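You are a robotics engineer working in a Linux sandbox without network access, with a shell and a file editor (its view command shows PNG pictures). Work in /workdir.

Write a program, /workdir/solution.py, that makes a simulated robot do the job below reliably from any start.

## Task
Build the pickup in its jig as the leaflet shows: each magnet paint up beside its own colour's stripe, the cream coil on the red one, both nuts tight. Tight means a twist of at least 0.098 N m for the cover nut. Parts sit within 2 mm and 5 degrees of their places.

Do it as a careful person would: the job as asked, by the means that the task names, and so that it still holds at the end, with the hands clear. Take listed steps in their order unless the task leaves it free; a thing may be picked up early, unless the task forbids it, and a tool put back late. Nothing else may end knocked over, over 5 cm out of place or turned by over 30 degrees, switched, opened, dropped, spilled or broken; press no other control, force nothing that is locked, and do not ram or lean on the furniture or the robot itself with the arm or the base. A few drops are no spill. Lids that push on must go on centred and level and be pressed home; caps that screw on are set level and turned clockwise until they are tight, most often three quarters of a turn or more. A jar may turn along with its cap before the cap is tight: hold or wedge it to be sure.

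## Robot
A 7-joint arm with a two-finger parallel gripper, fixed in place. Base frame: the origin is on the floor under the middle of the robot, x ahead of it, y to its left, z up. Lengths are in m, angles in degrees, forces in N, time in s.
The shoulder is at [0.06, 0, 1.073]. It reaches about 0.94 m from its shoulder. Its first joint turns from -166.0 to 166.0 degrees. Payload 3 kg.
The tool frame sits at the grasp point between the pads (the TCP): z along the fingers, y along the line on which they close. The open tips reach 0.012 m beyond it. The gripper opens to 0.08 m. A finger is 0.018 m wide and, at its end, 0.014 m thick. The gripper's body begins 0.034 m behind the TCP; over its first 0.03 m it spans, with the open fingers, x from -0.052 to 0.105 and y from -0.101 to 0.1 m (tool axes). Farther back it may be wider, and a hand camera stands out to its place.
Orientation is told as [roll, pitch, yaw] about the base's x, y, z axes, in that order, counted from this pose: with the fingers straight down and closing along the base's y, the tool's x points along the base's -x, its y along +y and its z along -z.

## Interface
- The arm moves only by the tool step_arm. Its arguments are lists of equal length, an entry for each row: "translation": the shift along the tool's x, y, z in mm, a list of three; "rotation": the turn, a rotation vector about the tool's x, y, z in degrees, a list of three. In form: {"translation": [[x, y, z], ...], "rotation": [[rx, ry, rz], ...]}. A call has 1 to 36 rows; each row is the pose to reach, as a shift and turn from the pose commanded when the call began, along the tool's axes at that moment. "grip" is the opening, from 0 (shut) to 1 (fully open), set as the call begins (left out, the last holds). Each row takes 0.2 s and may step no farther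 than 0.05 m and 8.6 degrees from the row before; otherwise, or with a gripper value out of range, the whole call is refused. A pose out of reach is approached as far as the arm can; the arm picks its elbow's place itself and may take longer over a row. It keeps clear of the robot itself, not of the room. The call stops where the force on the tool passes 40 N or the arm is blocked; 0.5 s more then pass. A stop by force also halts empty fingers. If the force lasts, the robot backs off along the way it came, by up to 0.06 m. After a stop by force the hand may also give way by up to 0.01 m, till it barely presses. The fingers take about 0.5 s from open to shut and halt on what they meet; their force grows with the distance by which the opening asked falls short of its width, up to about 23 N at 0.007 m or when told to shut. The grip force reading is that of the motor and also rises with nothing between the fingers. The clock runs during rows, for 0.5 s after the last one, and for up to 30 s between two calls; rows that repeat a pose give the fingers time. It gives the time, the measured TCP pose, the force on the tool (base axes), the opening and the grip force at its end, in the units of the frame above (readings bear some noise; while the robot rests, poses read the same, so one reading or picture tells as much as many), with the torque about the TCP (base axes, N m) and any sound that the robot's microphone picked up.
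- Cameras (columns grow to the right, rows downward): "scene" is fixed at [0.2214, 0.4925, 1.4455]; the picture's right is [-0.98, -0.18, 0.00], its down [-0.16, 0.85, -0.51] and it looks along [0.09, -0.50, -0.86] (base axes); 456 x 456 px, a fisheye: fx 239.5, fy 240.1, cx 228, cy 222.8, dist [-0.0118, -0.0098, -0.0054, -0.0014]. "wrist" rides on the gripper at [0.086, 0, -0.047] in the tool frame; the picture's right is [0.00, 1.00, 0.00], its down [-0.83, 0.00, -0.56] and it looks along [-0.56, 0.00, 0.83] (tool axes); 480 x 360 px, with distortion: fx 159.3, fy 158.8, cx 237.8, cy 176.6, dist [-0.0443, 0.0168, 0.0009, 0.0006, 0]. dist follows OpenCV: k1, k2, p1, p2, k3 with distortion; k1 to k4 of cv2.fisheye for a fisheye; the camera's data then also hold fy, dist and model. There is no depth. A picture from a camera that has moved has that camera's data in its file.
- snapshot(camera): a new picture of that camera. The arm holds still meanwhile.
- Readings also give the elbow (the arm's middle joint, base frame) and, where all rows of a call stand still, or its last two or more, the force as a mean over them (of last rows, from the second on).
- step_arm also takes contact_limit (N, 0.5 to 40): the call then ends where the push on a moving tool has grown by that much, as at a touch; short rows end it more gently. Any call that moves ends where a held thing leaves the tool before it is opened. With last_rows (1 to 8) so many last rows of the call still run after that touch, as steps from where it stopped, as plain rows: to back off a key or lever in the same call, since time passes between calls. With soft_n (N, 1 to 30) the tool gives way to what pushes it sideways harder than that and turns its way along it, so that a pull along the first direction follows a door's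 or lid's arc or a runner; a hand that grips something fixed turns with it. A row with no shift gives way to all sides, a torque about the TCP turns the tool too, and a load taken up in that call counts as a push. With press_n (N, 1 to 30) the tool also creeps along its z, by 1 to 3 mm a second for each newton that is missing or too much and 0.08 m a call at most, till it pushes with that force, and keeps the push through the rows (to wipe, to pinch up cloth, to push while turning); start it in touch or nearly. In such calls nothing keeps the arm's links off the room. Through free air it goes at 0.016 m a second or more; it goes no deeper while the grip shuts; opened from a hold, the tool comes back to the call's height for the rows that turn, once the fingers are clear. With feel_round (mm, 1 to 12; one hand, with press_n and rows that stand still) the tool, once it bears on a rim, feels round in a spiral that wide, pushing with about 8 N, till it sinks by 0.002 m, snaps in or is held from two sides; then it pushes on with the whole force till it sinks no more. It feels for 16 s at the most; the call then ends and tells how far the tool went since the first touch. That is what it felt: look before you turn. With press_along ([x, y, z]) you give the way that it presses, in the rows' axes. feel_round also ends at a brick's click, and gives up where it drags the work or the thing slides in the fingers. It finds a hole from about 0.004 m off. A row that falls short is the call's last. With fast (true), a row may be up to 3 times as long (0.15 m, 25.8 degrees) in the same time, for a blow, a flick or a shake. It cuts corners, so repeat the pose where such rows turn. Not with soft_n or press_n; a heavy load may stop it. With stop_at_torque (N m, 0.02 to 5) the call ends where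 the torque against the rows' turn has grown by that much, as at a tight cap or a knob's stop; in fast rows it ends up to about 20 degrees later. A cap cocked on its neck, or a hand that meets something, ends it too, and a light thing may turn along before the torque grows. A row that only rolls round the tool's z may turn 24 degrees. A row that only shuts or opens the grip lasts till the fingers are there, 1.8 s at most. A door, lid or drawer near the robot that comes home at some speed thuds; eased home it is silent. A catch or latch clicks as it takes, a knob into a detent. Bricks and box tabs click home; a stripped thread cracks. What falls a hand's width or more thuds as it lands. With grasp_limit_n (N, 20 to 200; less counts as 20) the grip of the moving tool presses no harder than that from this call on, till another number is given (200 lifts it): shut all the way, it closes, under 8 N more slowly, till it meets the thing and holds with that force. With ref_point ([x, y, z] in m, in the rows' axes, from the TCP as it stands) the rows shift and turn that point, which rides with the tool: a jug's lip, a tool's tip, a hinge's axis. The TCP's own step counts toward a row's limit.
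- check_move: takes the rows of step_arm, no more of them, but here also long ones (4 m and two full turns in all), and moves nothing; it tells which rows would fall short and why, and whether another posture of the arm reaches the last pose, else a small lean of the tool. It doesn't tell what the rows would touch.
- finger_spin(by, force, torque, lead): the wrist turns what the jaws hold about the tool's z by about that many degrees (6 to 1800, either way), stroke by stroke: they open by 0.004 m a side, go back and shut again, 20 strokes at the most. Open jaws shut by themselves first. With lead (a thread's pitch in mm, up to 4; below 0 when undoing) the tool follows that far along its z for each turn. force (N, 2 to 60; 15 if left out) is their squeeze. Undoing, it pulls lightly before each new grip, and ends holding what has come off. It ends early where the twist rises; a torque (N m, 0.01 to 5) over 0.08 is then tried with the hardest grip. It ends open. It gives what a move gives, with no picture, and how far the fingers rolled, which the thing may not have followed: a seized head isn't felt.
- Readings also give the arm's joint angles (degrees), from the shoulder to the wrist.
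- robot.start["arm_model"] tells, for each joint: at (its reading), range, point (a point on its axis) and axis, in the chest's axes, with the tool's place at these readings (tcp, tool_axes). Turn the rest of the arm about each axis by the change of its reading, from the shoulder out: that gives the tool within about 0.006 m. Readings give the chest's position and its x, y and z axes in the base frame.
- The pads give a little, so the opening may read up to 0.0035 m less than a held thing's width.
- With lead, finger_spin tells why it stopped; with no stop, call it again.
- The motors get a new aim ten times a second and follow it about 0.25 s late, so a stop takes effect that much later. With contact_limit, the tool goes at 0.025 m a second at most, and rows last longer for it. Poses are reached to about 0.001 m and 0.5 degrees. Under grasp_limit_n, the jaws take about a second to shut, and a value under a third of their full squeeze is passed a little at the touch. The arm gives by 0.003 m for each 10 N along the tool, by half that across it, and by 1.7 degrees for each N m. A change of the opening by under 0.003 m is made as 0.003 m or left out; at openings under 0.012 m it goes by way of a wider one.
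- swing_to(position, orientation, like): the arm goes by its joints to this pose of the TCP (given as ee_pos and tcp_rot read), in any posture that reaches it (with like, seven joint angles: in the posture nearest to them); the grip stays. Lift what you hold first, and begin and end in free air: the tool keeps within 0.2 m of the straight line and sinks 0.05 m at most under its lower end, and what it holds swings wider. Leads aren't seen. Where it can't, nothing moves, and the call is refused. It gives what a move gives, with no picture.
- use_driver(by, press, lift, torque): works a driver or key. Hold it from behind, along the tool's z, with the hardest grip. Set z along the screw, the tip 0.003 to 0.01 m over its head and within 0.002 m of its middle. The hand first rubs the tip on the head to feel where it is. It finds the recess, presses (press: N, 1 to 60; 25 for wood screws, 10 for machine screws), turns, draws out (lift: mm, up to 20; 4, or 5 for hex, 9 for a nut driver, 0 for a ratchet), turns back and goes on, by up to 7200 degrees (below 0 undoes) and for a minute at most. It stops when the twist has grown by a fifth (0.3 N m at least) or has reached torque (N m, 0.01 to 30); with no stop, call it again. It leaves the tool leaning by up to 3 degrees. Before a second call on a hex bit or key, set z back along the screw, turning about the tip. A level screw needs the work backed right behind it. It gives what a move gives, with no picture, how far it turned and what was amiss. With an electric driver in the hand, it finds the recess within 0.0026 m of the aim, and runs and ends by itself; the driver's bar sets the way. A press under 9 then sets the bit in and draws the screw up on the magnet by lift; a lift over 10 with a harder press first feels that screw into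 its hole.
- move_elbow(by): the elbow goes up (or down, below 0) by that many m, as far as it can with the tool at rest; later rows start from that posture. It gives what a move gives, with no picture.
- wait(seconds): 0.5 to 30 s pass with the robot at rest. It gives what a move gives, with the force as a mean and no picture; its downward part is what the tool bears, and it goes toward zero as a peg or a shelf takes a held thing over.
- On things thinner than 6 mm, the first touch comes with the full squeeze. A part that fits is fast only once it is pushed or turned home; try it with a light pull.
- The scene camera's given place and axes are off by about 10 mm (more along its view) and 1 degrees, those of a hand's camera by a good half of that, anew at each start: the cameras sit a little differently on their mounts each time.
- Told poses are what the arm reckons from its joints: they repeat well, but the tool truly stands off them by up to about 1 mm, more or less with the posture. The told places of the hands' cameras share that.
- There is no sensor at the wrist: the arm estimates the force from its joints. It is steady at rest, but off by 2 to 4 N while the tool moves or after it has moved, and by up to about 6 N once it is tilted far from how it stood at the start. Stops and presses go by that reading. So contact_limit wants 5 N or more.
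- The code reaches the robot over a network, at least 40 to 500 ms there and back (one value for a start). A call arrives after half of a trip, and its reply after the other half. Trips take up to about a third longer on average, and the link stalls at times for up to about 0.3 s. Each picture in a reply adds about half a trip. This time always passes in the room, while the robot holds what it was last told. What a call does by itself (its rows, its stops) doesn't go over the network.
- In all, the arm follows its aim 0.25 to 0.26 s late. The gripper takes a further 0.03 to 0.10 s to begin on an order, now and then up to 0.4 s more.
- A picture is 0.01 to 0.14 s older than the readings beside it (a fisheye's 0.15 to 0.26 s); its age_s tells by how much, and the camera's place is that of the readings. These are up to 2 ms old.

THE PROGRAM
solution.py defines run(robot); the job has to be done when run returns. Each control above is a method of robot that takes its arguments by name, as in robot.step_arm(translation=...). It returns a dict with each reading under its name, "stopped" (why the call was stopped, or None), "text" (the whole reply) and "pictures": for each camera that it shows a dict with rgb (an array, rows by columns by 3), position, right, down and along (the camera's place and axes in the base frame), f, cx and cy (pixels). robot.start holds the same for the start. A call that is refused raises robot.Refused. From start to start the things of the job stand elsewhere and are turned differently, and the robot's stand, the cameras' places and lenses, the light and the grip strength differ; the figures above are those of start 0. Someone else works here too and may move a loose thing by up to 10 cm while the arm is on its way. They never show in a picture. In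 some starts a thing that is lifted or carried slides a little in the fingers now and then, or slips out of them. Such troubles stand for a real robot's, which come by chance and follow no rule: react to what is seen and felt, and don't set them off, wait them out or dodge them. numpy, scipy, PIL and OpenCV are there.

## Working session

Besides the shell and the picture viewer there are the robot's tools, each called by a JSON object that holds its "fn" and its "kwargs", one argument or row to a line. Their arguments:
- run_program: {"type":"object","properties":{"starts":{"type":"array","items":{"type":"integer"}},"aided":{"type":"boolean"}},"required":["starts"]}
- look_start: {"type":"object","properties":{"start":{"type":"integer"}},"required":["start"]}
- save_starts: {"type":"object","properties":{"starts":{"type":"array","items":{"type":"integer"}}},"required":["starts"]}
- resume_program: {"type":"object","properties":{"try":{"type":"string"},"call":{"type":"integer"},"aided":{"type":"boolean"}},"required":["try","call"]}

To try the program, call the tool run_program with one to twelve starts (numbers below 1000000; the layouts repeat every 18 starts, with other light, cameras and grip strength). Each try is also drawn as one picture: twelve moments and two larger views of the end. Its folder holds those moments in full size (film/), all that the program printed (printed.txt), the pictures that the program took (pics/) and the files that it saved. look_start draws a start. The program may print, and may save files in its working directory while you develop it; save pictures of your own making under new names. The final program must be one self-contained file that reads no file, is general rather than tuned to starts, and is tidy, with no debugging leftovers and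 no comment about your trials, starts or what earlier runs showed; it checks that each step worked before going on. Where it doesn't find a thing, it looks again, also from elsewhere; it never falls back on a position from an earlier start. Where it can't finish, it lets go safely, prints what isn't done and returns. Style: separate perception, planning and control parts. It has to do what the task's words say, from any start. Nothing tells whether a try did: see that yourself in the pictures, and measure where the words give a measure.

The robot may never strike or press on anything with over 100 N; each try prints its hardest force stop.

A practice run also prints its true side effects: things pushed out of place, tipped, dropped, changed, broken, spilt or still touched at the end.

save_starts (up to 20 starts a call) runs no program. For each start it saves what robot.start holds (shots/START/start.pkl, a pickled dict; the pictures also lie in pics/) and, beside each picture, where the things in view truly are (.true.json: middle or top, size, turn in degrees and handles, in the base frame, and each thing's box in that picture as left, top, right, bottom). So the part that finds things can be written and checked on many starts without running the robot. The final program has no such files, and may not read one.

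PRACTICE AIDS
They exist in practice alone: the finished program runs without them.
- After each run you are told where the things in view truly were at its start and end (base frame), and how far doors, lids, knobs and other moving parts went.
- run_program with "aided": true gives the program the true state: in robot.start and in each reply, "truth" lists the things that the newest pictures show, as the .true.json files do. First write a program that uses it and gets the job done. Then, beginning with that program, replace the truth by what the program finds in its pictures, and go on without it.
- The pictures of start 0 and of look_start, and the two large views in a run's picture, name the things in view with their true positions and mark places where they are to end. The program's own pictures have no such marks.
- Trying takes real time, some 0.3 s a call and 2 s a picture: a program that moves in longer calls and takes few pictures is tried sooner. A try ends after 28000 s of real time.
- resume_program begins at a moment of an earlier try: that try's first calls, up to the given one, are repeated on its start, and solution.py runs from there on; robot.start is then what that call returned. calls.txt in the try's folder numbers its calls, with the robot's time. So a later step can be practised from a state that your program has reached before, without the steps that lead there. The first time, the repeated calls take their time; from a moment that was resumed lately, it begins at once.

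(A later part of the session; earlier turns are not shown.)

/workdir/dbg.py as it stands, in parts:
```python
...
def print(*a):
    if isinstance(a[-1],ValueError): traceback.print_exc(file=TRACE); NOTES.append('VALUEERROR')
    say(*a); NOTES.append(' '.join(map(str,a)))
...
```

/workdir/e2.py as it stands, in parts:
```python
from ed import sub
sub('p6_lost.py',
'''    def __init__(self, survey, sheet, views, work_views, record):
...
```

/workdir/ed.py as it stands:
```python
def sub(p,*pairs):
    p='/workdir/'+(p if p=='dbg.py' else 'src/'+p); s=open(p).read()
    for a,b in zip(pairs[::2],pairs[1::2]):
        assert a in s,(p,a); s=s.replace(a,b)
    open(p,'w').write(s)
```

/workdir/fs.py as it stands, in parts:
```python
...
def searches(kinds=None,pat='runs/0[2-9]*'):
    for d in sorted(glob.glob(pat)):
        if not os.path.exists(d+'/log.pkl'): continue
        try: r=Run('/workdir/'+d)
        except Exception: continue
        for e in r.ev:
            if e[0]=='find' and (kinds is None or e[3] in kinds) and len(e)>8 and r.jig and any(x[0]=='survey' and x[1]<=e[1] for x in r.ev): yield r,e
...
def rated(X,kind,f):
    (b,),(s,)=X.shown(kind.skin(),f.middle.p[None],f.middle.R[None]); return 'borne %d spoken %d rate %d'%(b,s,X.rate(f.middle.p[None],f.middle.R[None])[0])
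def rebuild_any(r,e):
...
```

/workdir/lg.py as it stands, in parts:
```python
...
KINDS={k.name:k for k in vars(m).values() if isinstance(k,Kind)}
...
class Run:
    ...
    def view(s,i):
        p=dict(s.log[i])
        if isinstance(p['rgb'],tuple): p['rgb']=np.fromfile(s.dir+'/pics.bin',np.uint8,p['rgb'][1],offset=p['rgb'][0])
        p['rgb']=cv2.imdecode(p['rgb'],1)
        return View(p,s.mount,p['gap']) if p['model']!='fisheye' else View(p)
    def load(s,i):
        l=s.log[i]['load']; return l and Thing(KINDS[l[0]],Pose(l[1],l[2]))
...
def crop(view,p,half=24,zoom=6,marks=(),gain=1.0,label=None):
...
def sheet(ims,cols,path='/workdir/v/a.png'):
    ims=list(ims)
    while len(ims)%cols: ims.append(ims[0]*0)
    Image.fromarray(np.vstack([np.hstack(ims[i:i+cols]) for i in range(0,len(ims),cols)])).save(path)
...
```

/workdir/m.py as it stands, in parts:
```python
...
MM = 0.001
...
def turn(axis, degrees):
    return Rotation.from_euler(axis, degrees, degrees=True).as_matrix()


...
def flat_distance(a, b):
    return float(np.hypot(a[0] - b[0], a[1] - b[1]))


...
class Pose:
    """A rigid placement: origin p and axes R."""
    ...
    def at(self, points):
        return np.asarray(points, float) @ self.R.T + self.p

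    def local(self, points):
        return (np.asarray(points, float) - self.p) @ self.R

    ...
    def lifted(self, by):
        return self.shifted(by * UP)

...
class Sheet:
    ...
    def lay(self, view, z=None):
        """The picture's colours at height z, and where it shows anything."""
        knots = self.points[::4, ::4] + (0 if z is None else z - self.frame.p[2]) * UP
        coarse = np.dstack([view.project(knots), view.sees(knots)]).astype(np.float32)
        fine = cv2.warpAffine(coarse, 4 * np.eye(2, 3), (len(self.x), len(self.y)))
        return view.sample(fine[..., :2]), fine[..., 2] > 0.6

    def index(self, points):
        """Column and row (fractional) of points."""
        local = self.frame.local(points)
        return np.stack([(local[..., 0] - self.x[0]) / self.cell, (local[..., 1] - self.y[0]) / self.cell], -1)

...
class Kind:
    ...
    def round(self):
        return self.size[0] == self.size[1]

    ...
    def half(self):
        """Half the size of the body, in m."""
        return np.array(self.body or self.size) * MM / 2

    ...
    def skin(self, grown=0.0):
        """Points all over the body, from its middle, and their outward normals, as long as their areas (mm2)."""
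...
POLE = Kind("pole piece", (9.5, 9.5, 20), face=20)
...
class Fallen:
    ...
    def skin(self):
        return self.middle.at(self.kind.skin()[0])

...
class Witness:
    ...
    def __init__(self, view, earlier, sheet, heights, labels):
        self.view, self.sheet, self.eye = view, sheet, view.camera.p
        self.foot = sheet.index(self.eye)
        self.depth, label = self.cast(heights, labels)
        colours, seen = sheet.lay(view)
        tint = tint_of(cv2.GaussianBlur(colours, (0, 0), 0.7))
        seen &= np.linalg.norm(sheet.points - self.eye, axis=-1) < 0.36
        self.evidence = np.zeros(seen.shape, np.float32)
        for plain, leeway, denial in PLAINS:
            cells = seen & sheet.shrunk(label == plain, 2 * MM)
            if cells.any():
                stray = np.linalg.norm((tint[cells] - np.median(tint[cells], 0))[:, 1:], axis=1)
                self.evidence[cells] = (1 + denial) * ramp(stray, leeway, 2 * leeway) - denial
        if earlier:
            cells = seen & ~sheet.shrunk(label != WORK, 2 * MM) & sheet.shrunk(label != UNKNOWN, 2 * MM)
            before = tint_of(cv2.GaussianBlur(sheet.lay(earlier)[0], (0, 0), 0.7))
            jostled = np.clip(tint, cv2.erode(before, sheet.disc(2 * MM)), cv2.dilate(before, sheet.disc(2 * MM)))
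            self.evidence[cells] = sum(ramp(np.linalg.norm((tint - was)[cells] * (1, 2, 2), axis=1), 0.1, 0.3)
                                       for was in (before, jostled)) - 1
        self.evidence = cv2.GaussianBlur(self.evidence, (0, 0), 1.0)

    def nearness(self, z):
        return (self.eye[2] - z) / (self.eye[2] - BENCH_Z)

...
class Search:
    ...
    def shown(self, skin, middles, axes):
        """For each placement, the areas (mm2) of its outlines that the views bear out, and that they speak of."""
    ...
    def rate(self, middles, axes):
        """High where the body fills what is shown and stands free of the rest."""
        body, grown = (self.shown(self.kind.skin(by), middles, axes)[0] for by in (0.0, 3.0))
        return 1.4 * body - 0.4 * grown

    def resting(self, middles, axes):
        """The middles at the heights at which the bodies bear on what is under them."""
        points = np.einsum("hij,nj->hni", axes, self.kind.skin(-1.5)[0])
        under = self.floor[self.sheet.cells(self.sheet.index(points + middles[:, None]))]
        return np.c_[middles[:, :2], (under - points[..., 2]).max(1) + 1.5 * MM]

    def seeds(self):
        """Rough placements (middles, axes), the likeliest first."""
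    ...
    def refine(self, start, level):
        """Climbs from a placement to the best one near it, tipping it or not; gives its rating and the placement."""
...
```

```bash
cd /workdir; echo == 130; awk '/DROP cover/{c=1} c' runs/052_start130/trace.txt | cut -c1-210 | head -64; grep -E "seated|touch" runs/052_start130/trace.txt | tail -32 | cut -c1-120 | tr '\n' ';'
```

```text
== 130
[2520|984] DROP cover [-40. -64.  38.]
[2521|984] Setback: dropped
[2521|984] recover
[2524|984]  retrieve
[2545|994]      FOUND cover [ -41. -143.   -4.] upright z [0. 0. 1.] bench True down False | true [ 1.2  1.5 -0.3] tilt 180 yaw -1
[2545|994]   visit cover[ -41. -143.  -12.]b3.00
[2547|995]       seen cover 1 shown 0.47 moved [0.7 0.1] -1.2 | true [ 0.5  1.4 -0.3] 0.5 tilt 180
[2547|995]  look_over_bench
[2547|995]   straighten_arm
[2594|1016]  [('cover', -38, -143, -12, 3.0), ('magne', -224, 117, -12, 1.76), ('nut', 356, 56, -12, 2.06), ('nut', 149, 143, -12, 2.05)]
[2594|1016] fetch cover(0, 0, 8.5)
[2594|1016]  visit cover[ -38. -143.  -12.]b3.00
[2596|1017]      seen cover 1 shown 0.48 moved [-0.7  1. ] 0.1 | true [-0.1  2.  -0.3] 0.4 tilt 180
[2598|1018]       seen cover 2 shown 0.46 moved [-0.1 -0. ] 0.0 | true [-0.1  2.1 -0.3] 0.4 tilt 180
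[2601|1019]    lower off [0.04 0.6  0.03]
[2603|1020]     gap 57.2 N 28.8 grasp [ 0.   0.  19.3] tilt 0
[2604|1020] insert cover(0, 0, 8.5)
[2606|1021]    held cover [-1.1 -1.2  0.7] tilt 180 vs 0 yaw 0
[2607|1021]     ! step_arm stopped in row 6: the force on the tool changed by as much as was aske F [-0.3, -0.9, -0.3] gap 0.0572 []
[2608|1022]     held cover [-1.5 -0.8  0.6] tilt 180 vs 0 yaw -0
[2608|1022]  lower off [-0.03  0.62 15.78]
[2608|1022]  feel_in
[2609|1022]     ! step_arm stopped in row 3: it sank and bears again, or is held from two sides;  F [-0.2, 1.8, 0.1] gap 0.0572 ['the tool went since the first touch: [-0.0008, -0.0026, 0.0]']
[2610|1023]     held cover [-1.4 -1.5  0.4] tilt 179 vs 0 yaw 0
[2610|1023] Setback: the cover stops short of its seat
[2610|1023] recover
[2611|1023]  set_down
[2613|1024]     held cover [0.2 1.2 0.2] tilt 180 vs 0 yaw -0
[2615|1025]      held cover [0.6 0.6 0.4] tilt 180 vs 0 yaw 0
[2615|1025]   lower off [ 0.61 -0.28  0.65]
[2618|1025]  look_over_bench
[2618|1025]   straighten_arm
[2665|1046]  [('cover', 16, -120, -12, 3.0), ('magne', -223, 117, -12, 1.76), ('nut', 356, 56, -12, 2.06), ('nut', 149, 143, -12, 2.05)]
[2665|1046] fetch cover(0, 0, 8.5)
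[2665|1046]  visit cover[  16. -120.  -12.]b3.00
[2667|1047]      seen cover 1 shown 0.50 moved [ 0.2 -0.2] -0.2 | true [-0.3  1.5 -0.3] 0.2 tilt 180
[2669|1048]       seen cover 2 shown 0.49 moved [ 0.1 -0. ] 0.0 | true [-0.3  1.6 -0.3] 0.2 tilt 180
[2672|1049]    lower off [ 0.05 -0.06  0.09]
[2674|1050]     gap 57.2 N 28.7 grasp [ 0.   0.  19.3] tilt 0
[2675|1050] insert cover(0, 0, 8.5)
[2677|1051]    held cover [-1.5 -0.7  0.3] tilt 180 vs 0 yaw -0
[2678|1051]     ! step_arm stopped in row 6: the force on the tool changed by as much as was aske F [-1.0, 0.9, 0.2] gap 0.0572 []
[2679|1052]     held cover [-2.  -0.9  0.3] tilt 180 vs 0 yaw -0
[2679|1052]  lower off [ 0.32  0.21 15.52]
[2679|1052]  feel_in
[2680|1052]     ! step_arm stopped in row 3: it sank and bears again, or is held from two sides;  F [-1.2, 2.8, 0.0] gap 0.0572 ['the tool went since the first touch: [-0.0006, -0.0022, 0.0]']
[2681|1053]     held cover [-1.7 -0.9  0.1] tilt 180 vs 0 yaw 0
[2681|1053] Setback: the cover stops short of its seat
[2681|1053] recover
[2682|1053]  set_down
[2684|1054]     held cover [-1.7 -0.3  0.3] tilt 180 vs 0 yaw 0
[2685|1054]      ! step_arm stopped in row 7: the force on the tool changed by as much as was aske F [-1.4, 2.4, 1.5] gap 0.0572 []
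[2686|1055]      held cover [-1.3 -0.8  0.6] tilt 180 vs 0 yaw 0
[2686|1055]   lower off [0.67 0.45 0.8 ]
[2689|1055]  look_over_bench
[2689|1055]   straighten_arm
[2736|1076]  [('cover', 0, -119, -12, 3.0), ('magne', -223, 117, -12, 1.76), ('nut', 356, 56, -12, 2.06), ('nut', 149, 143, -12, 2.05)]
[2736|1076] fetch cover(0, 0, 8.5)
[2736|1076]  visit cover[   0. -119.  -12.]b3.00
[2738|1077]      seen cover 1 shown 0.48 moved [-0.2  0.7] 0.2 | true [-0.2  1.2 -0.3] -0.1 tilt 180
[2740|1078]       seen cover 2 shown 0.47 moved [ 0.  -0.1] -0.0 | true [-0.2  1.3 -0.3] -0.1 tilt 180
[2743|1079]    lower off [-0.01  0.03  0.02]
[2745|1080]     gap 57.2 N 28.8 grasp [ 0.   0.  19.3] tilt 0
[2746|1080] insert cover(0, 0, 8.5)
[1110|442]   touch -3.4;[1182|471]  touch 0.2;[1216|483]  touch 0.1;[1269|503]     touch 0.2;[1337|531]   touch -3.0;[1409|560]  touch 0.1;[1443|572]  touch 0.3;[1498|593]   touch -3.2;[1653|655]  touch 0.1;[1763|696]   touch -2.8;[1835|725]  touch 0.2;[1911|752]   touch -3.8;[2004|787]  touch 0.2;[2023|794]      touch -0.4;[2065|810]   touch -3.1;[2145|845]      touch -0.5;[2233|876]  touch 0.3;[2329|908]     touch 10.9;[2359|920]     touch 10.2;[2425|947]   touch -3.6;[2497|976]  touch 0.3;[2609|1022]     ! step_arm stopped in row 3: it sank and bears again, or is held from two sides;  F [-0.2, 1.8, 0.1] gap;[2680|1052]     ! step_arm stopped in row 3: it sank and bears again, or is held from two sides;  F [-1.2, 2.8, 0.0] gap;[2751|1082]     ! step_arm stopped in row 3: it sank and bears again, or is held from two sides;  F [0.0, -0.3, -0.8] ga;[2822|1112]     ! step_arm stopped in row 3: it sank and bears again, or is held from two sides;  F [-1.7, 0.5, 0.5] gap;[2893|1142]     ! step_arm stopped in row 3: it sank and bears again, or is held from two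 sides;  F [-1.3, 1.3, -0.3] ga;[2964|1172]     ! step_arm stopped in row 3: it sank and bears again, or is held from two sides;  F [-1.7, 2.4, 0.5] gap;[3035|1202]     ! step_arm stopped in row 3: it sank and bears again, or is held from two sides;  F [-2.2, 2.6, -0.2] ga;[3106|1232]     ! step_arm stopped in row 3: it sank and bears again, or is held from two sides;  F [-1.3, 2.1, -0.3] ga;[3177|1262]     ! step_arm stopped in row 3: it sank and bears again, or is held from two sides;  F [0.1, 2.5, -0.9] gap;[3323|1325]     ! step_arm stopped in row 3: it sank and bears again, or is held from two sides;  F [-0.4, 2.3, -0.5] ga;[3546|1422]     ! step_arm stopped in row 3: it sank and bears again, or is held from two sides;  F [-1.9, 3.0, -0.8] ga;
```

```bash
cd /workdir; echo == 129; awk '/SLIP at/{c++} c>=2' runs/052_start129/trace.txt | grep -v "^\[[0-9|]*\] *\(held\|lower\|! step\|gap\|straighten\|look_over\)" | cut -c1-260 | head -70
```

```text
== 129
[2055|827] SLIP at [  4. -66.  53.] from [ -14. -107.   24.] dt 1.7 rows 10
[2055|827] Setback: the pole piece has slipped from the fingers
[2055|827] recover
[2058|827]  retrieve
[2079|837]      FOUND pole piece [-196.  -15.   -2.] sideways z [ 0. -1.  0.] bench False down False | true [ -57.7 -127.6   -4.7] tilt 90 yaw 77
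[2079|837]   lift_off
[2085|839] Setback: the fingers shut to 0 mm on the pole piece
[2085|839] recover
[2093|841]   touch -3.4
[2143|862]  [('cover', 218, 20, -12, 2.07), ('magne', -242, 40, -12, 1.72), ('nut', 11, 135, -12, 2.03), ('nut', 114, 160, -12, 2.0), ('lying', -69, -71, -12, 3.0), ('pole ', -12, -100, -12, 2.54), ('lying', -40, 86, -12, 1.89)]
[2143|862]    NOT FOUND pole piece [(-68, -73, -7, 90), (-56, -10, 10, 142), (-39, 84, -7, 90), (-35, -13, 18, 0), (-35, 12, 18, 0), (-17, -13, 18, 0), (-17, 12, 18, 0), (-11, -102, -2, 0), (1, 13, 18, 0), (2, -13, 18, 180)]
[2143|862] fetch pole piece(18, 12.8, 8)
[2143|862]  visit pole piece[ -12. -100.  -12.]b2.54
[2145|863]      seen pole piece 1 shown 0.93 moved [-0.3  0.4] 0.0 | true [-1.3 -1.1  0. ]  tilt 0
[2147|864]       seen pole piece 2 shown 0.89 moved [-0.1 -0. ] 0.0 | true [-1.2 -1.1  0. ]  tilt 0
[2153|866] insert pole piece(18, 12.8, 8)
[2165|870]  touch 0.5
[2177|874] tick_off pole piece(18, 12.8, 8)
[2177|874] fetch pole piece(18, -12.8, 8)
[2177|874]  visit lying pole piece[-69. -71. -12.]b3.00
[2179|875]      seen lying pole piece 1 shown 0.56 moved [-0.9  0.6] -0.3 | true [-1.5 -1.5  0.2] 90.3 tilt 90
[2179|875]  move_aside lying pole piece[-70. -72. -12.]b3.00
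[2179|875]   make_room lying pole piece[-70. -72. -12.]b3.00
[2179|875]    lift_off
[2187|878]     set_down
[2194|880]    retrieve
[2215|890]        FOUND pole piece [ -60. -105.   -7.] sideways z [ 0.  1. -0.] bench True down False | true [-0.6 -0.9  0.3] tilt 90 yaw -89
[2215|890]     visit lying pole piece[ -60. -105.  -12.]b3.00
[2217|891]         seen lying pole piece 1 shown 0.81 moved [ 1.1 -0.5] 1.3 | true [-1.6 -0.4  0.2] 89.8 tilt 90
[2217|891]  visit lying pole piece[ -60. -104.  -12.]b3.00
[2219|892]      seen lying pole piece 1 shown 0.84 moved [-0.6 -0.3] 2.4 | true [-1.  -0.1  0.2] 87.4 tilt 90
[2219|892]  move_aside lying pole piece[ -59. -104.  -12.]b3.00
[2221|893]        seen lying pole piece 2 shown 0.77 moved [-0.1  0.1] -0.3 | true [-0.9 -0.3  0.2] 87.7 tilt 90
[2227|895]   set_down
[2234|897]  visit lying pole piece[ -60. -104.  -12.]b3.00
[2236|898]      seen lying pole piece 1 shown 1.00 moved [-0.1 -0.1] 0.7 | true [-1.6 -0.2  0.2] 89.1 tilt 90
[2238|899]       seen lying pole piece 2 shown 0.84 moved [-0.  -0.1] -0.6 | true [-1.5 -0.1  0.2] 89.7 tilt 90
[2244|901]  set_down
[2245|901]   SLIP at [ -50. -150.   31.] from [ -59. -113.   16.] dt 5.8 rows 36
[2245|901] Setback: the lying pole piece has slipped from the fingers
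[2245|901] recover
[2248|901]  retrieve
[2269|911]      FOUND pole piece [ -64. -149.   -7.] sideways z [ 0.32 -0.95  0.  ] bench True down False | true [-1.3 -0.7  0.3] tilt 90 yaw 88
[2269|911]   visit lying pole piece[ -64. -149.  -12.]b3.00
[2275|912]       seen lying pole piece 1 shown 0.66 moved [ 0.2 -0.4] -2.6 | true [-1.5 -0.3  0.2] 90.8 tilt 90
[2280|914]   touch -3.1
[2330|935]  [('cover', 218, 20, -12, 2.07), ('magne', -242, 40, -12, 1.72), ('nut', 11, 135, -12, 2.03), ('nut', 114, 160, -12, 2.0), ('lying', -64, -148, -12, 3.0), ('lying', -40, 86, -12, 1.89)]
[2330|935]    NOT FOUND pole piece [(-63, -150, -7, 90), (-56, -10, 10, 142), (-39, 84, -7, 90), (-35, -13, 18, 0), (-35, 12, 18, 0), (-17, -13, 18, 0), (-17, 12, 18, 0), (1, 13, 18, 0), (2, -13, 18, 180), (20, 12, 18, 0)]
[2330|935] fetch pole piece(18, -12.8, 8)
[2330|935]  visit lying pole piece[ -64. -148.  -12.]b3.00
[2332|936]      seen lying pole piece 1 shown 0.72 moved [-0.9 -0.5] -0.7 | true [-1.3 -0.2  0.2] 91.2 tilt 90
[2332|936]  move_aside lying pole piece[ -64. -149.  -12.]b3.00
[2334|937]        seen lying pole piece 2 shown 0.67 moved [-0.1  0.1] 0.4 | true [-1.2 -0.4  0.2] 90.8 tilt 90
[2340|939]   set_down
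[2347|941]  visit lying pole piece[ -60. -150.  -12.]b3.00
[2349|942]      seen lying pole piece 1 shown 1.00 moved [-0.  -0.3] 1.0 | true [-1.2 -0.9  0.2] 88.9 tilt 90
[2351|943]       seen lying pole piece 2 shown 0.95 moved [ 0.1 -0. ] -0.3 | true [-1.3 -0.9  0.2] 89.2 tilt 90
[2357|945]  set_down
[2365|947]  visit pole piece[ -60. -182.  -12.]b3.00
[2371|948]      seen pole piece 1 shown 0.93 moved [-0.4  0.5] 0.0 | true [-0.8 -0.5  0. ]  tilt 180
[2373|949]       seen pole piece 2 shown 0.90 moved [-0.1 -0.3] 0.0 | true [-0.6 -0.2  0. ]  tilt 180
[2379|951] insert pole piece(18, -12.8, 8)
[2391|955]  touch 0.7
[2403|959] tick_off pole piece(18, -12.8, 8)
[2403|959] fetch pole piece(36, 12.8, 8)
[2403|959]  visit lying pole piece[-40.  86. -12.]b1.89
[2405|960]      seen lying pole piece 1 shown 0.91 moved [-0.4  0.2] -0.1 | true [-1.3 -0.6  0.2] -88.6 tilt 90
[2405|960]  move_aside lying pole piece[-40.  85. -12.]b1.89
[2407|961]        seen lying pole piece 2 shown 0.67 moved [-0.1 -0.2] 1.0 | true [-1.2 -0.4  0.2] -89.7 tilt 90
[2413|963]   set_down
```

```bash
cd /workdir; grep -E "FOUND pole|DROP pole|Setback|tick_off pole|SLIP" runs/052_start129/trace.txt | awk '/DROP pole/{c=1} c' | cut -c1-290 | head -32
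cat > t85.py <<'E'
from fs import *
r=Run(52,129); ims=[]; n=0
for e in r.ev:
    if e[0]=='find' and e[3]=='pole piece':
        tr=[t for p in r.log[e[1]-10:e[1]] for t in p['truth'] or [] if t['name']=='pole piece' and 20<t['tilt']<160 and flat_distance(r.jig.local(t['centre']),(-0.056,-0.01))<0.01]
        if tr and n<2:
            n+=1; X,_,idx=rebuild_any(r,e); p=np.array(tr[0]['centre']); print(e[1],idx,e[7])
            ws=X.witnesses[-4:]
            ims+=[crop(w.view,p,half=36,zoom=3) for w in ws]+[crop(r.view(i),p,half=36,zoom=3) for i in range(e[7]-4,e[7])][:1]
            for w in ws:
                c=(w.foot+(X.sheet.index(p)-w.foot)/w.nearness(p[2])).astype(int); k=int(27*MM/X.sheet.cell)
                ev=((w.evidence[c[1]-k:c[1]+k,c[0]-k:c[0]+k]+1)*127).astype(np.uint8)[::-1]
                ims.append(cv2.resize(np.dstack([ev]*3),(216,216)))
            ims.append(crop(X.witnesses[0].view,p,half=36,zoom=3))
sheet(ims,5)
E
python t85.py
```

```text
[1246|511] DROP pole piece [-29.  12.  49.]
[1247|511] Setback: dropped
[1271|521]      NOT FOUND pole piece [(-139, -155, -2, 0), (-63, -170, -2, 0), (-56, -11, 10, 145), (-44, -79, -2, 0), (-39, 84, -7, 90), (-13, 98, -2, 0), (145, 80, -2, 0), (205, -176, -2, 0)]
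[1326|544]    NOT FOUND pole piece [(-139, -155, -2, 0), (-63, -170, -2, 0), (-56, -11, 10, 145), (-44, -79, -2, 0), (-39, 84, -7, 90), (-13, 98, -2, 0), (145, 80, -2, 0), (205, -176, -2, 0)]
[1360|556] tick_off pole piece(-36, 12.8, 8)
[1394|568] tick_off pole piece(-36, -12.8, 8)
[1405|572] DROP pole piece [-46. -77.  14.]
[1406|572] Setback: dropped
[1430|582]      FOUND pole piece [-70. -72.  -7.] sideways z [-0.18 -0.98  0.  ] bench True down False | true [-1.5 -1.6  0.3] tilt 90 yaw 88
[1487|606]    NOT FOUND pole piece [(-139, -155, -2, 0), (-68, -73, -7, 90), (-56, -11, 10, 144), (-39, 84, -7, 90), (-35, -13, 18, 0), (-34, 12, 18, 0), (-13, 98, -2, 0), (145, 80, -2, 0), (205, -176, -2, 0)]
[1521|618] tick_off pole piece(-18, 12.8, 8)
[1555|630] tick_off pole piece(-18, -12.8, 8)
[1566|634] DROP pole piece [-8. 14. 43.]
[1567|634] Setback: dropped
[1591|644]      FOUND pole piece [-208.   -9.   -2.] sideways z [-0. -1.  0.] bench False down False | true [  -2.3 -151.6   12.3] tilt 144 yaw 83
[1597|646] Setback: the fingers shut to 0 mm on the pole piece
[1655|669]    FOUND pole piece [-7. 14. 30.] sideways z [ 0.96 -0.28  0.  ] bench False down False | true [-1.4 -0.4  1.7] tilt 0 yaw 87
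[1676|679]      FOUND pole piece [-207.   -4.   -2.] sideways z [ 0. -1.  0.] bench False down False | true [  -6.8 -150.8   12.3] tilt 144 yaw 83
[1706|691]      FOUND pole piece [-195.   -8.   -7.] sideways z [ 0.97 -0.22  0.  ] bench True down False | true [  -2.8 -138.7   17.3] tilt 144 yaw 6
[1735|701] Setback: the pole piece isn't felt in its seat
[1759|711]      FOUND pole piece [-189.   14.   -7.] sideways z [-0.98  0.16  0.09] bench True down False | true [ -24.7 -132.7   17.1] tilt 144 yaw 2
[1816|735]    FOUND pole piece [-5. 13. 29.] sideways z [-0.05  0.92  0.39] bench False down False | true [0.  4.7 2.6] tilt 0 yaw -14
[1837|745]      FOUND pole piece [-5. 13. 29.] sideways z [0.03 0.92 0.4 ] bench False down False | true [0.1 4.2 2.8] tilt 0 yaw -9
[1881|762]      FOUND pole piece [ -0. -90.  -7.] sideways z [ 1. -0.  0.] bench True down False | true [-1.5 -0.8  0.3] tilt 90 yaw -89
[1921|776] Setback: the pole piece stops short of its seat
[1946|784]  tick_off pole piece(0, 12.8, 8)
[1993|805]    NOT FOUND pole piece [(-68, -73, -7, 90), (-56, -10, 10, 143), (-39, 84, -7, 90), (-35, -13, 18, 0), (-35, 12, 18, 0), (-17, -13, 18, 0), (-17, 12, 18, 0), (-13, 98, -2, 0), (1, -106, -2, 180), (1, 13, 18, 0)]
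[2027|817] tick_off pole piece(0, -12.8, 8)
[2055|827] SLIP at [  4. -66.  53.] from [ -14. -107.   24.] dt 1.7 rows 10
[2055|827] Setback: the pole piece has slipped from the fingers
[2079|837]      FOUND pole piece [-196.  -15.   -2.] sideways z [ 0. -1.  0.] bench False down False | true [ -57.7 -127.6   -4.7] tilt 90 yaw 77
[2085|839] Setback: the fingers shut to 0 mm on the pole piece
522 [512, 513, 514, 515, 516, 517, 518, 519, 520, 521] 508
545 [524, 525, 526, 527, 528, 529, 530, 531, 532, 533, 534, 535, 536, 537, 538, 539, 540, 541, 542, 543, 544] 508
```

View /workdir/v/a.png

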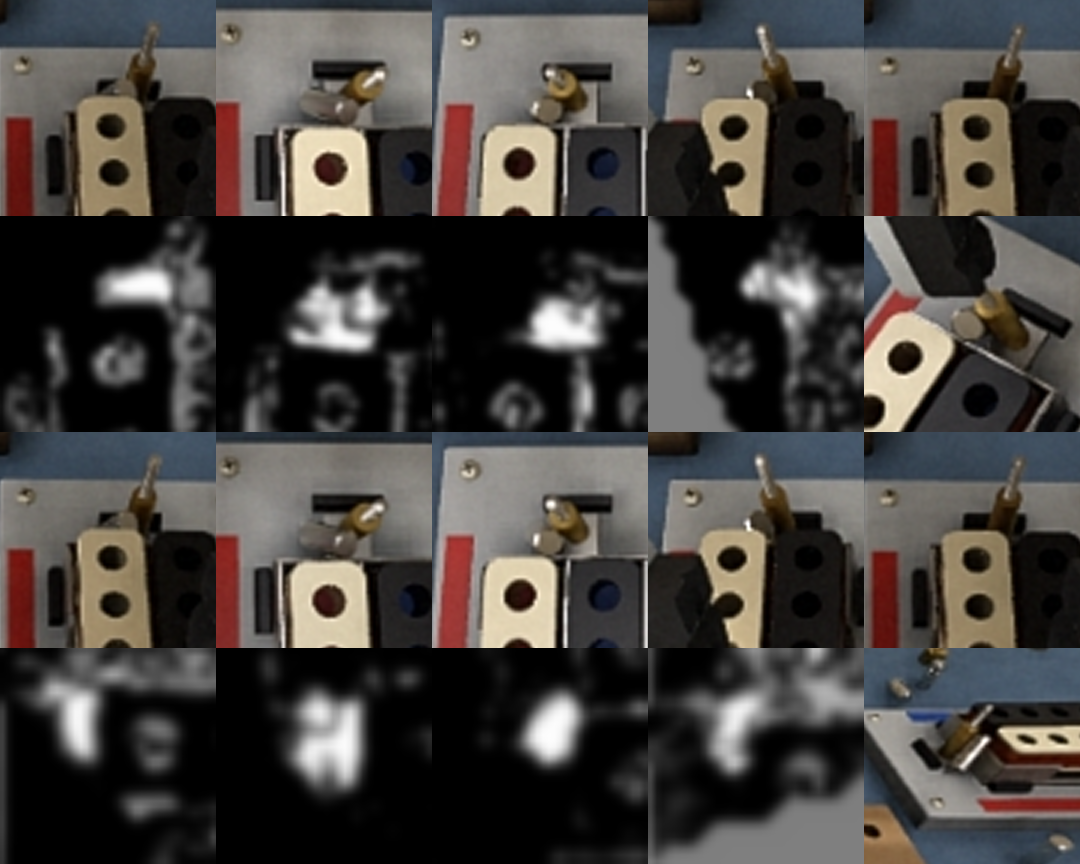

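```bash
cd /workdir; cat > t86.py <<'E'
from fs import *
r=Run(52,129); ims=[]
for e in r.ev:
    if e[0]=='find' and e[1] in (522,645,838):
        X,tr,idx=rebuild_any(r,e); print(e[1])
        mids,axes=X.seeds(); starts=[]
        for start in map(Pose,mids,axes):
            if len(starts)<6 and all(flat_distance(start.p,o.p)>2*POLE.half[1] or abs(start.R[:,2]@o.R[:,2])<0.6 for o in starts): starts.append(start)
        if e[1]==522: starts+=[Pose(r.jig.at([-0.056,-0.011,0.01]),r.jig.R@turn('x',-35))]
        for s in starts:
            for lv in (True,False):
                v,s2=X.refine(s,lv)
                print('  ',lv,(r.jig.local(s.p)*1000).round(),(r.jig.local(s2.p)*1000).round(),(r.jig.R.T@s2.R[:,2]).round(2),round(v),rated(X,POLE,Fallen(POLE,s2)))
        if e[1]==522: print('true',rated(X,POLE,Fallen(POLE,starts[-1])),r.jig.local(X.resting(starts[-1].p[None],starts[-1].R[None])))
        else:
            p=e[8][0]
            for w in X.witnesses[:5]:
                c=X.sheet.index(p).astype(int); k=50; col,_=X.sheet.lay(w.view); sl=np.s_[max(c[1]-k,0):c[1]+k,max(c[0]-k,0):c[0]+k]
                ims+=[cv2.resize(np.clip(col[sl]*1.3,0,255).astype(np.uint8),(120,120)),cv2.resize(np.dstack([((w.evidence[sl]+1)*127).astype(np.uint8)]*3),(120,120))]
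sheet(ims,10)
E
python t86.py
```

```text
522
   True [-229.   44.    7.] [-221.   45.    7.] [ 1. -0.  0.] 200 borne 227 spoken 263 rate 199
   False [-229.   44.    7.] [-224.   44.    5.] [ 0.96  0.1  -0.27] 217 borne 287 spoken 317 rate 263
   True [-218.   43.    7.] [-220.   44.    7.] [0.99 0.13 0.  ] 200 borne 227 spoken 265 rate 199
   False [-218.   43.    7.] [-220.   45.    7.] [ 0.75 -0.04 -0.66] 232 borne 237 spoken 271 rate 232
   True [-229.   44.   12.] [-250.   46.    3.] [0. 0. 1.] 213 borne 268 spoken 286 rate 213
   False [-229.   44.   12.] [-237.   46.    3.] [-0.41  0.06  0.91] 222 borne 278 spoken 293 rate 222
   True [-229.   39.    7.] [-227.   39.    7.] [0.19 0.98 0.  ] 152 borne 190 spoken 340 rate 152
   False [-229.   39.    7.] [-238.   46.    0.] [ 0.93  0.01 -0.37] 259 borne 317 spoken 321 rate 259
   True [-221.   40.    7.] [-217.   39.    4.] [0.25 0.97 0.  ] 223 borne 201 spoken 350 rate 223
   False [-221.   40.    7.] [-217.   40.    4.] [ 0.13  0.99 -0.01] 241 borne 200 spoken 350 rate 241
   True [-218.   43.   12.] [-216.   45.   11.] [0. 0. 1.] 190 borne 202 spoken 265 rate 190
   False [-218.   43.   12.] [-219.   46.    8.] [-0.39  0.26  0.88] 216 borne 225 spoken 260 rate 218
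   True [-56. -11.  10.] [-54. -10.  12.] [0.25 0.51 0.82] 246 borne 86 spoken 232 rate 246
   False [-56. -11.  10.] [-56.  -9.  11.] [0.46 0.18 0.87] 255 borne 101 spoken 180 rate 257
true borne 57 spoken 225 rate 152 [[-0.056 -0.011  0.022]]
645
   True [-205.   -9.    3.] [-203.  -10.    3.] [0. 0. 1.] 481 borne 434 spoken 501 rate 481
   False [-205.   -9.    3.] [-207.   -9.   -1.] [-0.92 -0.09  0.37] 590 borne 560 spoken 576 rate 593
   True [-205.   -9.   -2.] [-208.   -9.   -2.] [1. 0. 0.] 544 borne 538 spoken 546 rate 543
   False [-205.   -9.   -2.] [-208.   -9.   -2.] [ 0.94  0.07 -0.34] 584 borne 566 spoken 580 rate 590
   True [-205.   -9.   -2.] [-208.   -9.   -2.] [ 1.   -0.01  0.  ] 544 borne 542 spoken 549 rate 544
   False [-205.   -9.   -2.] [-207.   -9.   -1.] [ 0.93  0.1  -0.35] 587 borne 550 spoken 571 rate 589
   True [-205.   -9.   -2.] [-208.   -9.   -2.] [-1.    0.01  0.  ] 544 borne 542 spoken 549 rate 544
   False [-205.   -9.   -2.] [-207.   -9.   -1.] [-0.92 -0.01  0.4 ] 585 borne 560 spoken 577 rate 590
   True [-7. 14. 32.] [-7. 13. 32.] [0. 0. 1.] 400 borne 286 spoken 318 rate 399
   False [-7. 14. 32.] [-7. 13. 32.] [0.14 0.12 0.98] 408 borne 280 spoken 321 rate 411
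   True [-7. 14. 31.] [-7. 15. 30.] [0.37 0.93 0.  ] 415 borne 220 spoken 415 rate 414
   False [-7. 14. 31.] [-6. 15. 31.] [ 0.43  0.9  -0.07] 414 borne 222 spoken 422 rate 415
838
   True [-196.  -15.   -2.] [-196.  -15.   -2.] [1. 0. 0.] 415 borne 291 spoken 372 rate 414
   False [-196.  -15.   -2.] [-196.  -15.   -2.] [ 0.97  0.   -0.25] 422 borne 307 spoken 391 rate 423
   True [-192.  -14.    3.] [-190.  -14.    3.] [0. 0. 1.] 303 borne 212 spoken 370 rate 302
   False [-192.  -14.    3.] [-195.  -14.   -1.] [-0.92  0.06  0.39] 414 borne 306 spoken 385 rate 416
   True [-191.  -10.   -2.] [-196.  -14.   -2.] [1.   0.02 0.  ] 404 borne 312 spoken 360 rate 404
   False [-191.  -10.   -2.] [-196.  -14.   -2.] [ 0.98 -0.04 -0.2 ] 408 borne 313 spoken 373 rate 412
   True [-195.  -11.   -2.] [-196.  -14.   -2.] [-1. -0.  0.] 411 borne 313 spoken 360 rate 411
   False [-195.  -11.   -2.] [-196.  -14.   -1.] [-0.95 -0.04  0.31] 417 borne 312 spoken 387 rate 417
   True [-176.   43.   -3.] [-175.   47.   -5.] [0.23 0.97 0.  ] 105 borne -22 spoken 151 rate 104
   False [-176.   43.   -3.] [-176.   44.   -4.] [0.26 0.97 0.04] 116 borne -30 spoken 158 rate 116
   True [-173.   57.   -3.] [-172.   59.   -5.] [0.16 0.99 0.  ] 121 borne -49 spoken 180 rate 121
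   False [-173.   57.   -3.] [-172.   59.   -5.] [0.18 0.98 0.03] 121 borne -46 spoken 177 rate 121
```

View /workdir/v/a.png

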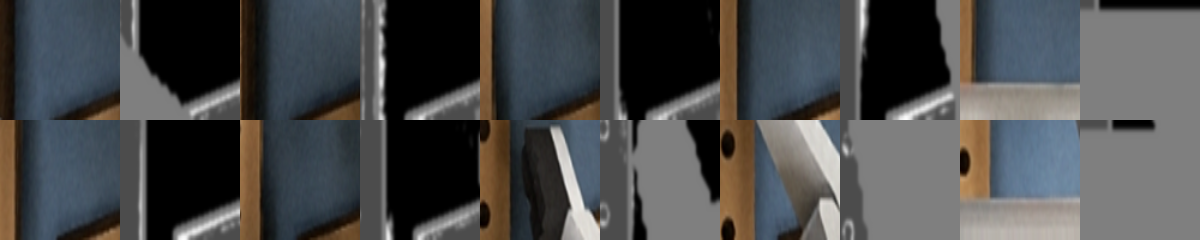

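```bash
cd /workdir; python - <<'E'
from ed import sub
sub('p6_lost.py','''        self.evidence = cv2.GaussianBlur(self.evidence, (0, 0), 1.0)
''','''        self.evidence = np.pad(cv2.GaussianBlur(self.evidence, (0, 0), 1.0)[1:-1, 1:-1], 1)    # none beyond the sheet
''')
E
sh mk.sh; cat > t87.py <<'E'
from fs import *
import m
from multiprocessing import Pool
cv2.setNumThreads(1)
def cands(X,seats,n=6):
    kind,starts=X.kind,[]
    for start in map(Pose,*X.seeds()):
        if len(starts)<n and all(flat_distance(start.p,o.p)>2*kind.half[1] or abs(start.R[:,2]@o.R[:,2])<0.6 for o in starts): starts.append(start)
    level=[X.refine(s,True) for s in starts]; tipped=[X.refine(s,False) for _,s in level]
    seated=[(X.rate(p.p[None],p.R[None])[0],p) for p in (s.lifted(kind.half[2]) for s in seats)]
    out=[]
    for fav,tag,found in ((1.15,'S',seated),(1.1,'L',level),(1,'T',tipped)):
        for k,(rt,p) in enumerate(found):
            (b,),(s,)=X.shown(kind.skin(),p.p[None],p.R[None]); out.append((fav*rt,rt,b,s,tag,k,p.p,p.R))
    return out
def job(d):
    out=[]; keys=[]
    for r,e in searches(['pole piece','nut'],d):
        k=KINDS[e[3]]; whole='search' not in r.log[e[1]-1]['tag']
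        key=(whole,e[3],len([x for x in e[5] if x[4]]),tuple(np.round(e[4],2)))
        if key in keys: continue
        keys.append(key)
        if e[8] is not None and e[8][0][2]<0.749 and abs(r.jig.local(e[8][0])[0])<0.17: continue
        o=rebuild_any(r,e)
        if not o: continue
        X,tr,idx=o
        known=[p for n,p,R,b,bu in e[5] if KINDS[n].part is k and (b>1.7 or bu)]
        lost=[np.array(t['centre']) for t in tr if all(flat_distance(t['centre'],p)>0.005 or t['centre'][2]-p[2]>0.015 for p in known) and (whole or np.abs((t['centre']-e[4])[:2]).max()<0.19)]
        out.append((r.dir[-13:],e[1],e[3],whole,lost,cands(X,[Pose(*s) for s in e[6]]),r.jig,[Pose(*s) for s in e[6]]))
    return out
with Pool(2) as P: res=sum(P.map(job,sorted(d for p in sys.argv[2:] for d in glob.glob(p)),1),[])
pickle.dump(res,open(sys.argv[1],'wb')); print(len(res))
E
time python t87.py c1.pkl 'runs/05[12]*' 'runs/048*' 'runs/050_start1089'
```

```text
74
real	4m58.056s
user	9m37.462s
sys	0m3.489s
```

```bash
cd /workdir; cat > t88.py <<'E'
from fs import *
res=pickle.load(open(sys.argv[1],'rb'))
for d,i,k,whole,lost,c,jig,seats in res:
    c=sorted(c,key=lambda x:-x[0]); err=lambda x:min([np.linalg.norm(x[6]-p) for p in lost]+[.099])*1000
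    b=c[0]; good=[x for x in c if err(x)<6]
    f=lambda x:'%s%d r%d b%d s%d e%.0f %s'%(x[4],x[5],x[1],x[2],x[3],err(x),(jig.local(x[6])*1000).round().astype(int).tolist())
    if err(b)<6 and b[2]>max(250,0.3*b[3]) and b[1]>b[2]: continue
    print(d[1:4]+d[-4:],i,k[:4],'W' if whole else ' ',f(b),'| GOOD '+f(good[0]) if good and good[0] is not b else '' if good else '| lost '+str(sorted({tuple((jig.local(p)*1000).round().astype(int).tolist()) for p in lost})[:2]))
E
python t88.py c1.pkl
```

```text
48_1080 35 pole W L3 r102 b11 s39 e99 [165, -165, 7] | lost [(56, 3, 10)]
048t120 353 pole W T2 r1079 b1346 s1381 e99 [152, 3, 1] | lost [(6, 224, -7)]
048t120 384 pole   T3 r1276 b1418 s1489 e99 [152, -23, 3] | lost [(6, 224, -7)]
048t121 389 pole W L0 r0 b0 s1 e99 [-510, -300, -2] | lost [(68, 36, 5)]
048t122 569 pole   L1 r348 b89 s431 e10 [2, 18, 27] | GOOD S1 r323 b225 s249 e2 [0, 13, 18]
50_1089 35 pole W L1 r71 b-26 s55 e99 [-173, 109, 13] | lost [(-51, -19, 10), (35, -47, 10)]
50_1089 62 pole   L0 r485 b241 s555 e1 [-250, -72, 9] 
051t123 35 pole W L0 r96 b-11 s43 e99 [238, -66, 7] | lost [(29, -38, 10)]
051t125 782 pole   L0 r376 b128 s560 e1 [-152, -108, 14] 
051t126 559 pole   L3 r518 b221 s403 e2 [-83, 45, 5] 
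051t126 584 pole W L1 r575 b240 s475 e3 [-84, 45, 5] 
052t128 35 pole W T2 r62 b-28 s32 e99 [14, -167, -5] | lost [(13, -16, 10)]
052t128 64 pole   L3 r508 b337 s478 e99 [14, -12, 5] | lost [(44, 105, -2)]
052t128 631 pole   T3 r460 b235 s323 e3 [9, -37, 10] 
052t128 646 pole   L0 r75 b36 s163 e99 [-177, -43, -2] | lost [(16, -105, -2)]
052t128 999 nut   L1 r624 b498 s523 e99 [80, -4, 5] | lost []
052t129 522 pole   L0 r245 b104 s210 e5 [-53, -7, 12] 
052t129 545 pole W L0 r220 b109 s213 e5 [-54, -8, 12] 
052t129 607 pole W L0 r0 b0 s1 e99 [-401, -300, -7] | lost [(-56, -11, 10)]
052t129 645 pole   L3 r419 b223 s416 e3 [-6, 15, 30] 
052t129 670 pole W L3 r440 b246 s423 e2 [-7, 14, 30] 
052t129 692 pole   L1 r1460 b1290 s1316 e99 [-195, -8, -7] | lost [(-56, -11, 10), (-6, 13, 32)]
052t129 712 pole   T2 r938 b754 s784 e99 [-188, 16, -7] | GOOD S0 r271 b227 s243 e1 [1, 13, 18]
052t129 806 pole W L0 r0 b0 s1 e99 [-371, -300, -2] | lost [(-56, -10, 10)]
052t129 838 pole   T4 r193 b55 s92 e99 [-188, -10, -4] | lost [(-56, -10, 10), (-11, -102, -2)]
052t129 863 pole W L0 r0 b0 s1 e99 [-401, -300, -7] | lost [(-56, -10, 10)]
052t129 936 pole W L0 r0 b0 s1 e99 [-395, -300, -7] | lost [(-56, -10, 10)]
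052t129 1007 pole W L0 r0 b0 s1 e99 [-401, -300, -7] | lost [(-56, -11, 10)]
052t130 35 pole W L1 r62 b24 s90 e99 [-202, 98, 13] | lost [(14, -33, 10), (43, -12, 10)]
052t130 695 pole   T0 r729 b130 s898 e2 [-166, 16, 0] 
052t130 907 pole   L0 r520 b404 s570 e6 [61, -20, 5] | GOOD T2 r487 b367 s535 e4 [60, -20, 7]
052t130 919 pole   L4 r327 b265 s611 e6 [64, -21, 5] | GOOD L1 r325 b249 s535 e5 [61, -21, 5]
052t130 946 pole   L1 r25 b-3 s40 e99 [-179, -106, 9] | lost [(74, -104, -2)]
```

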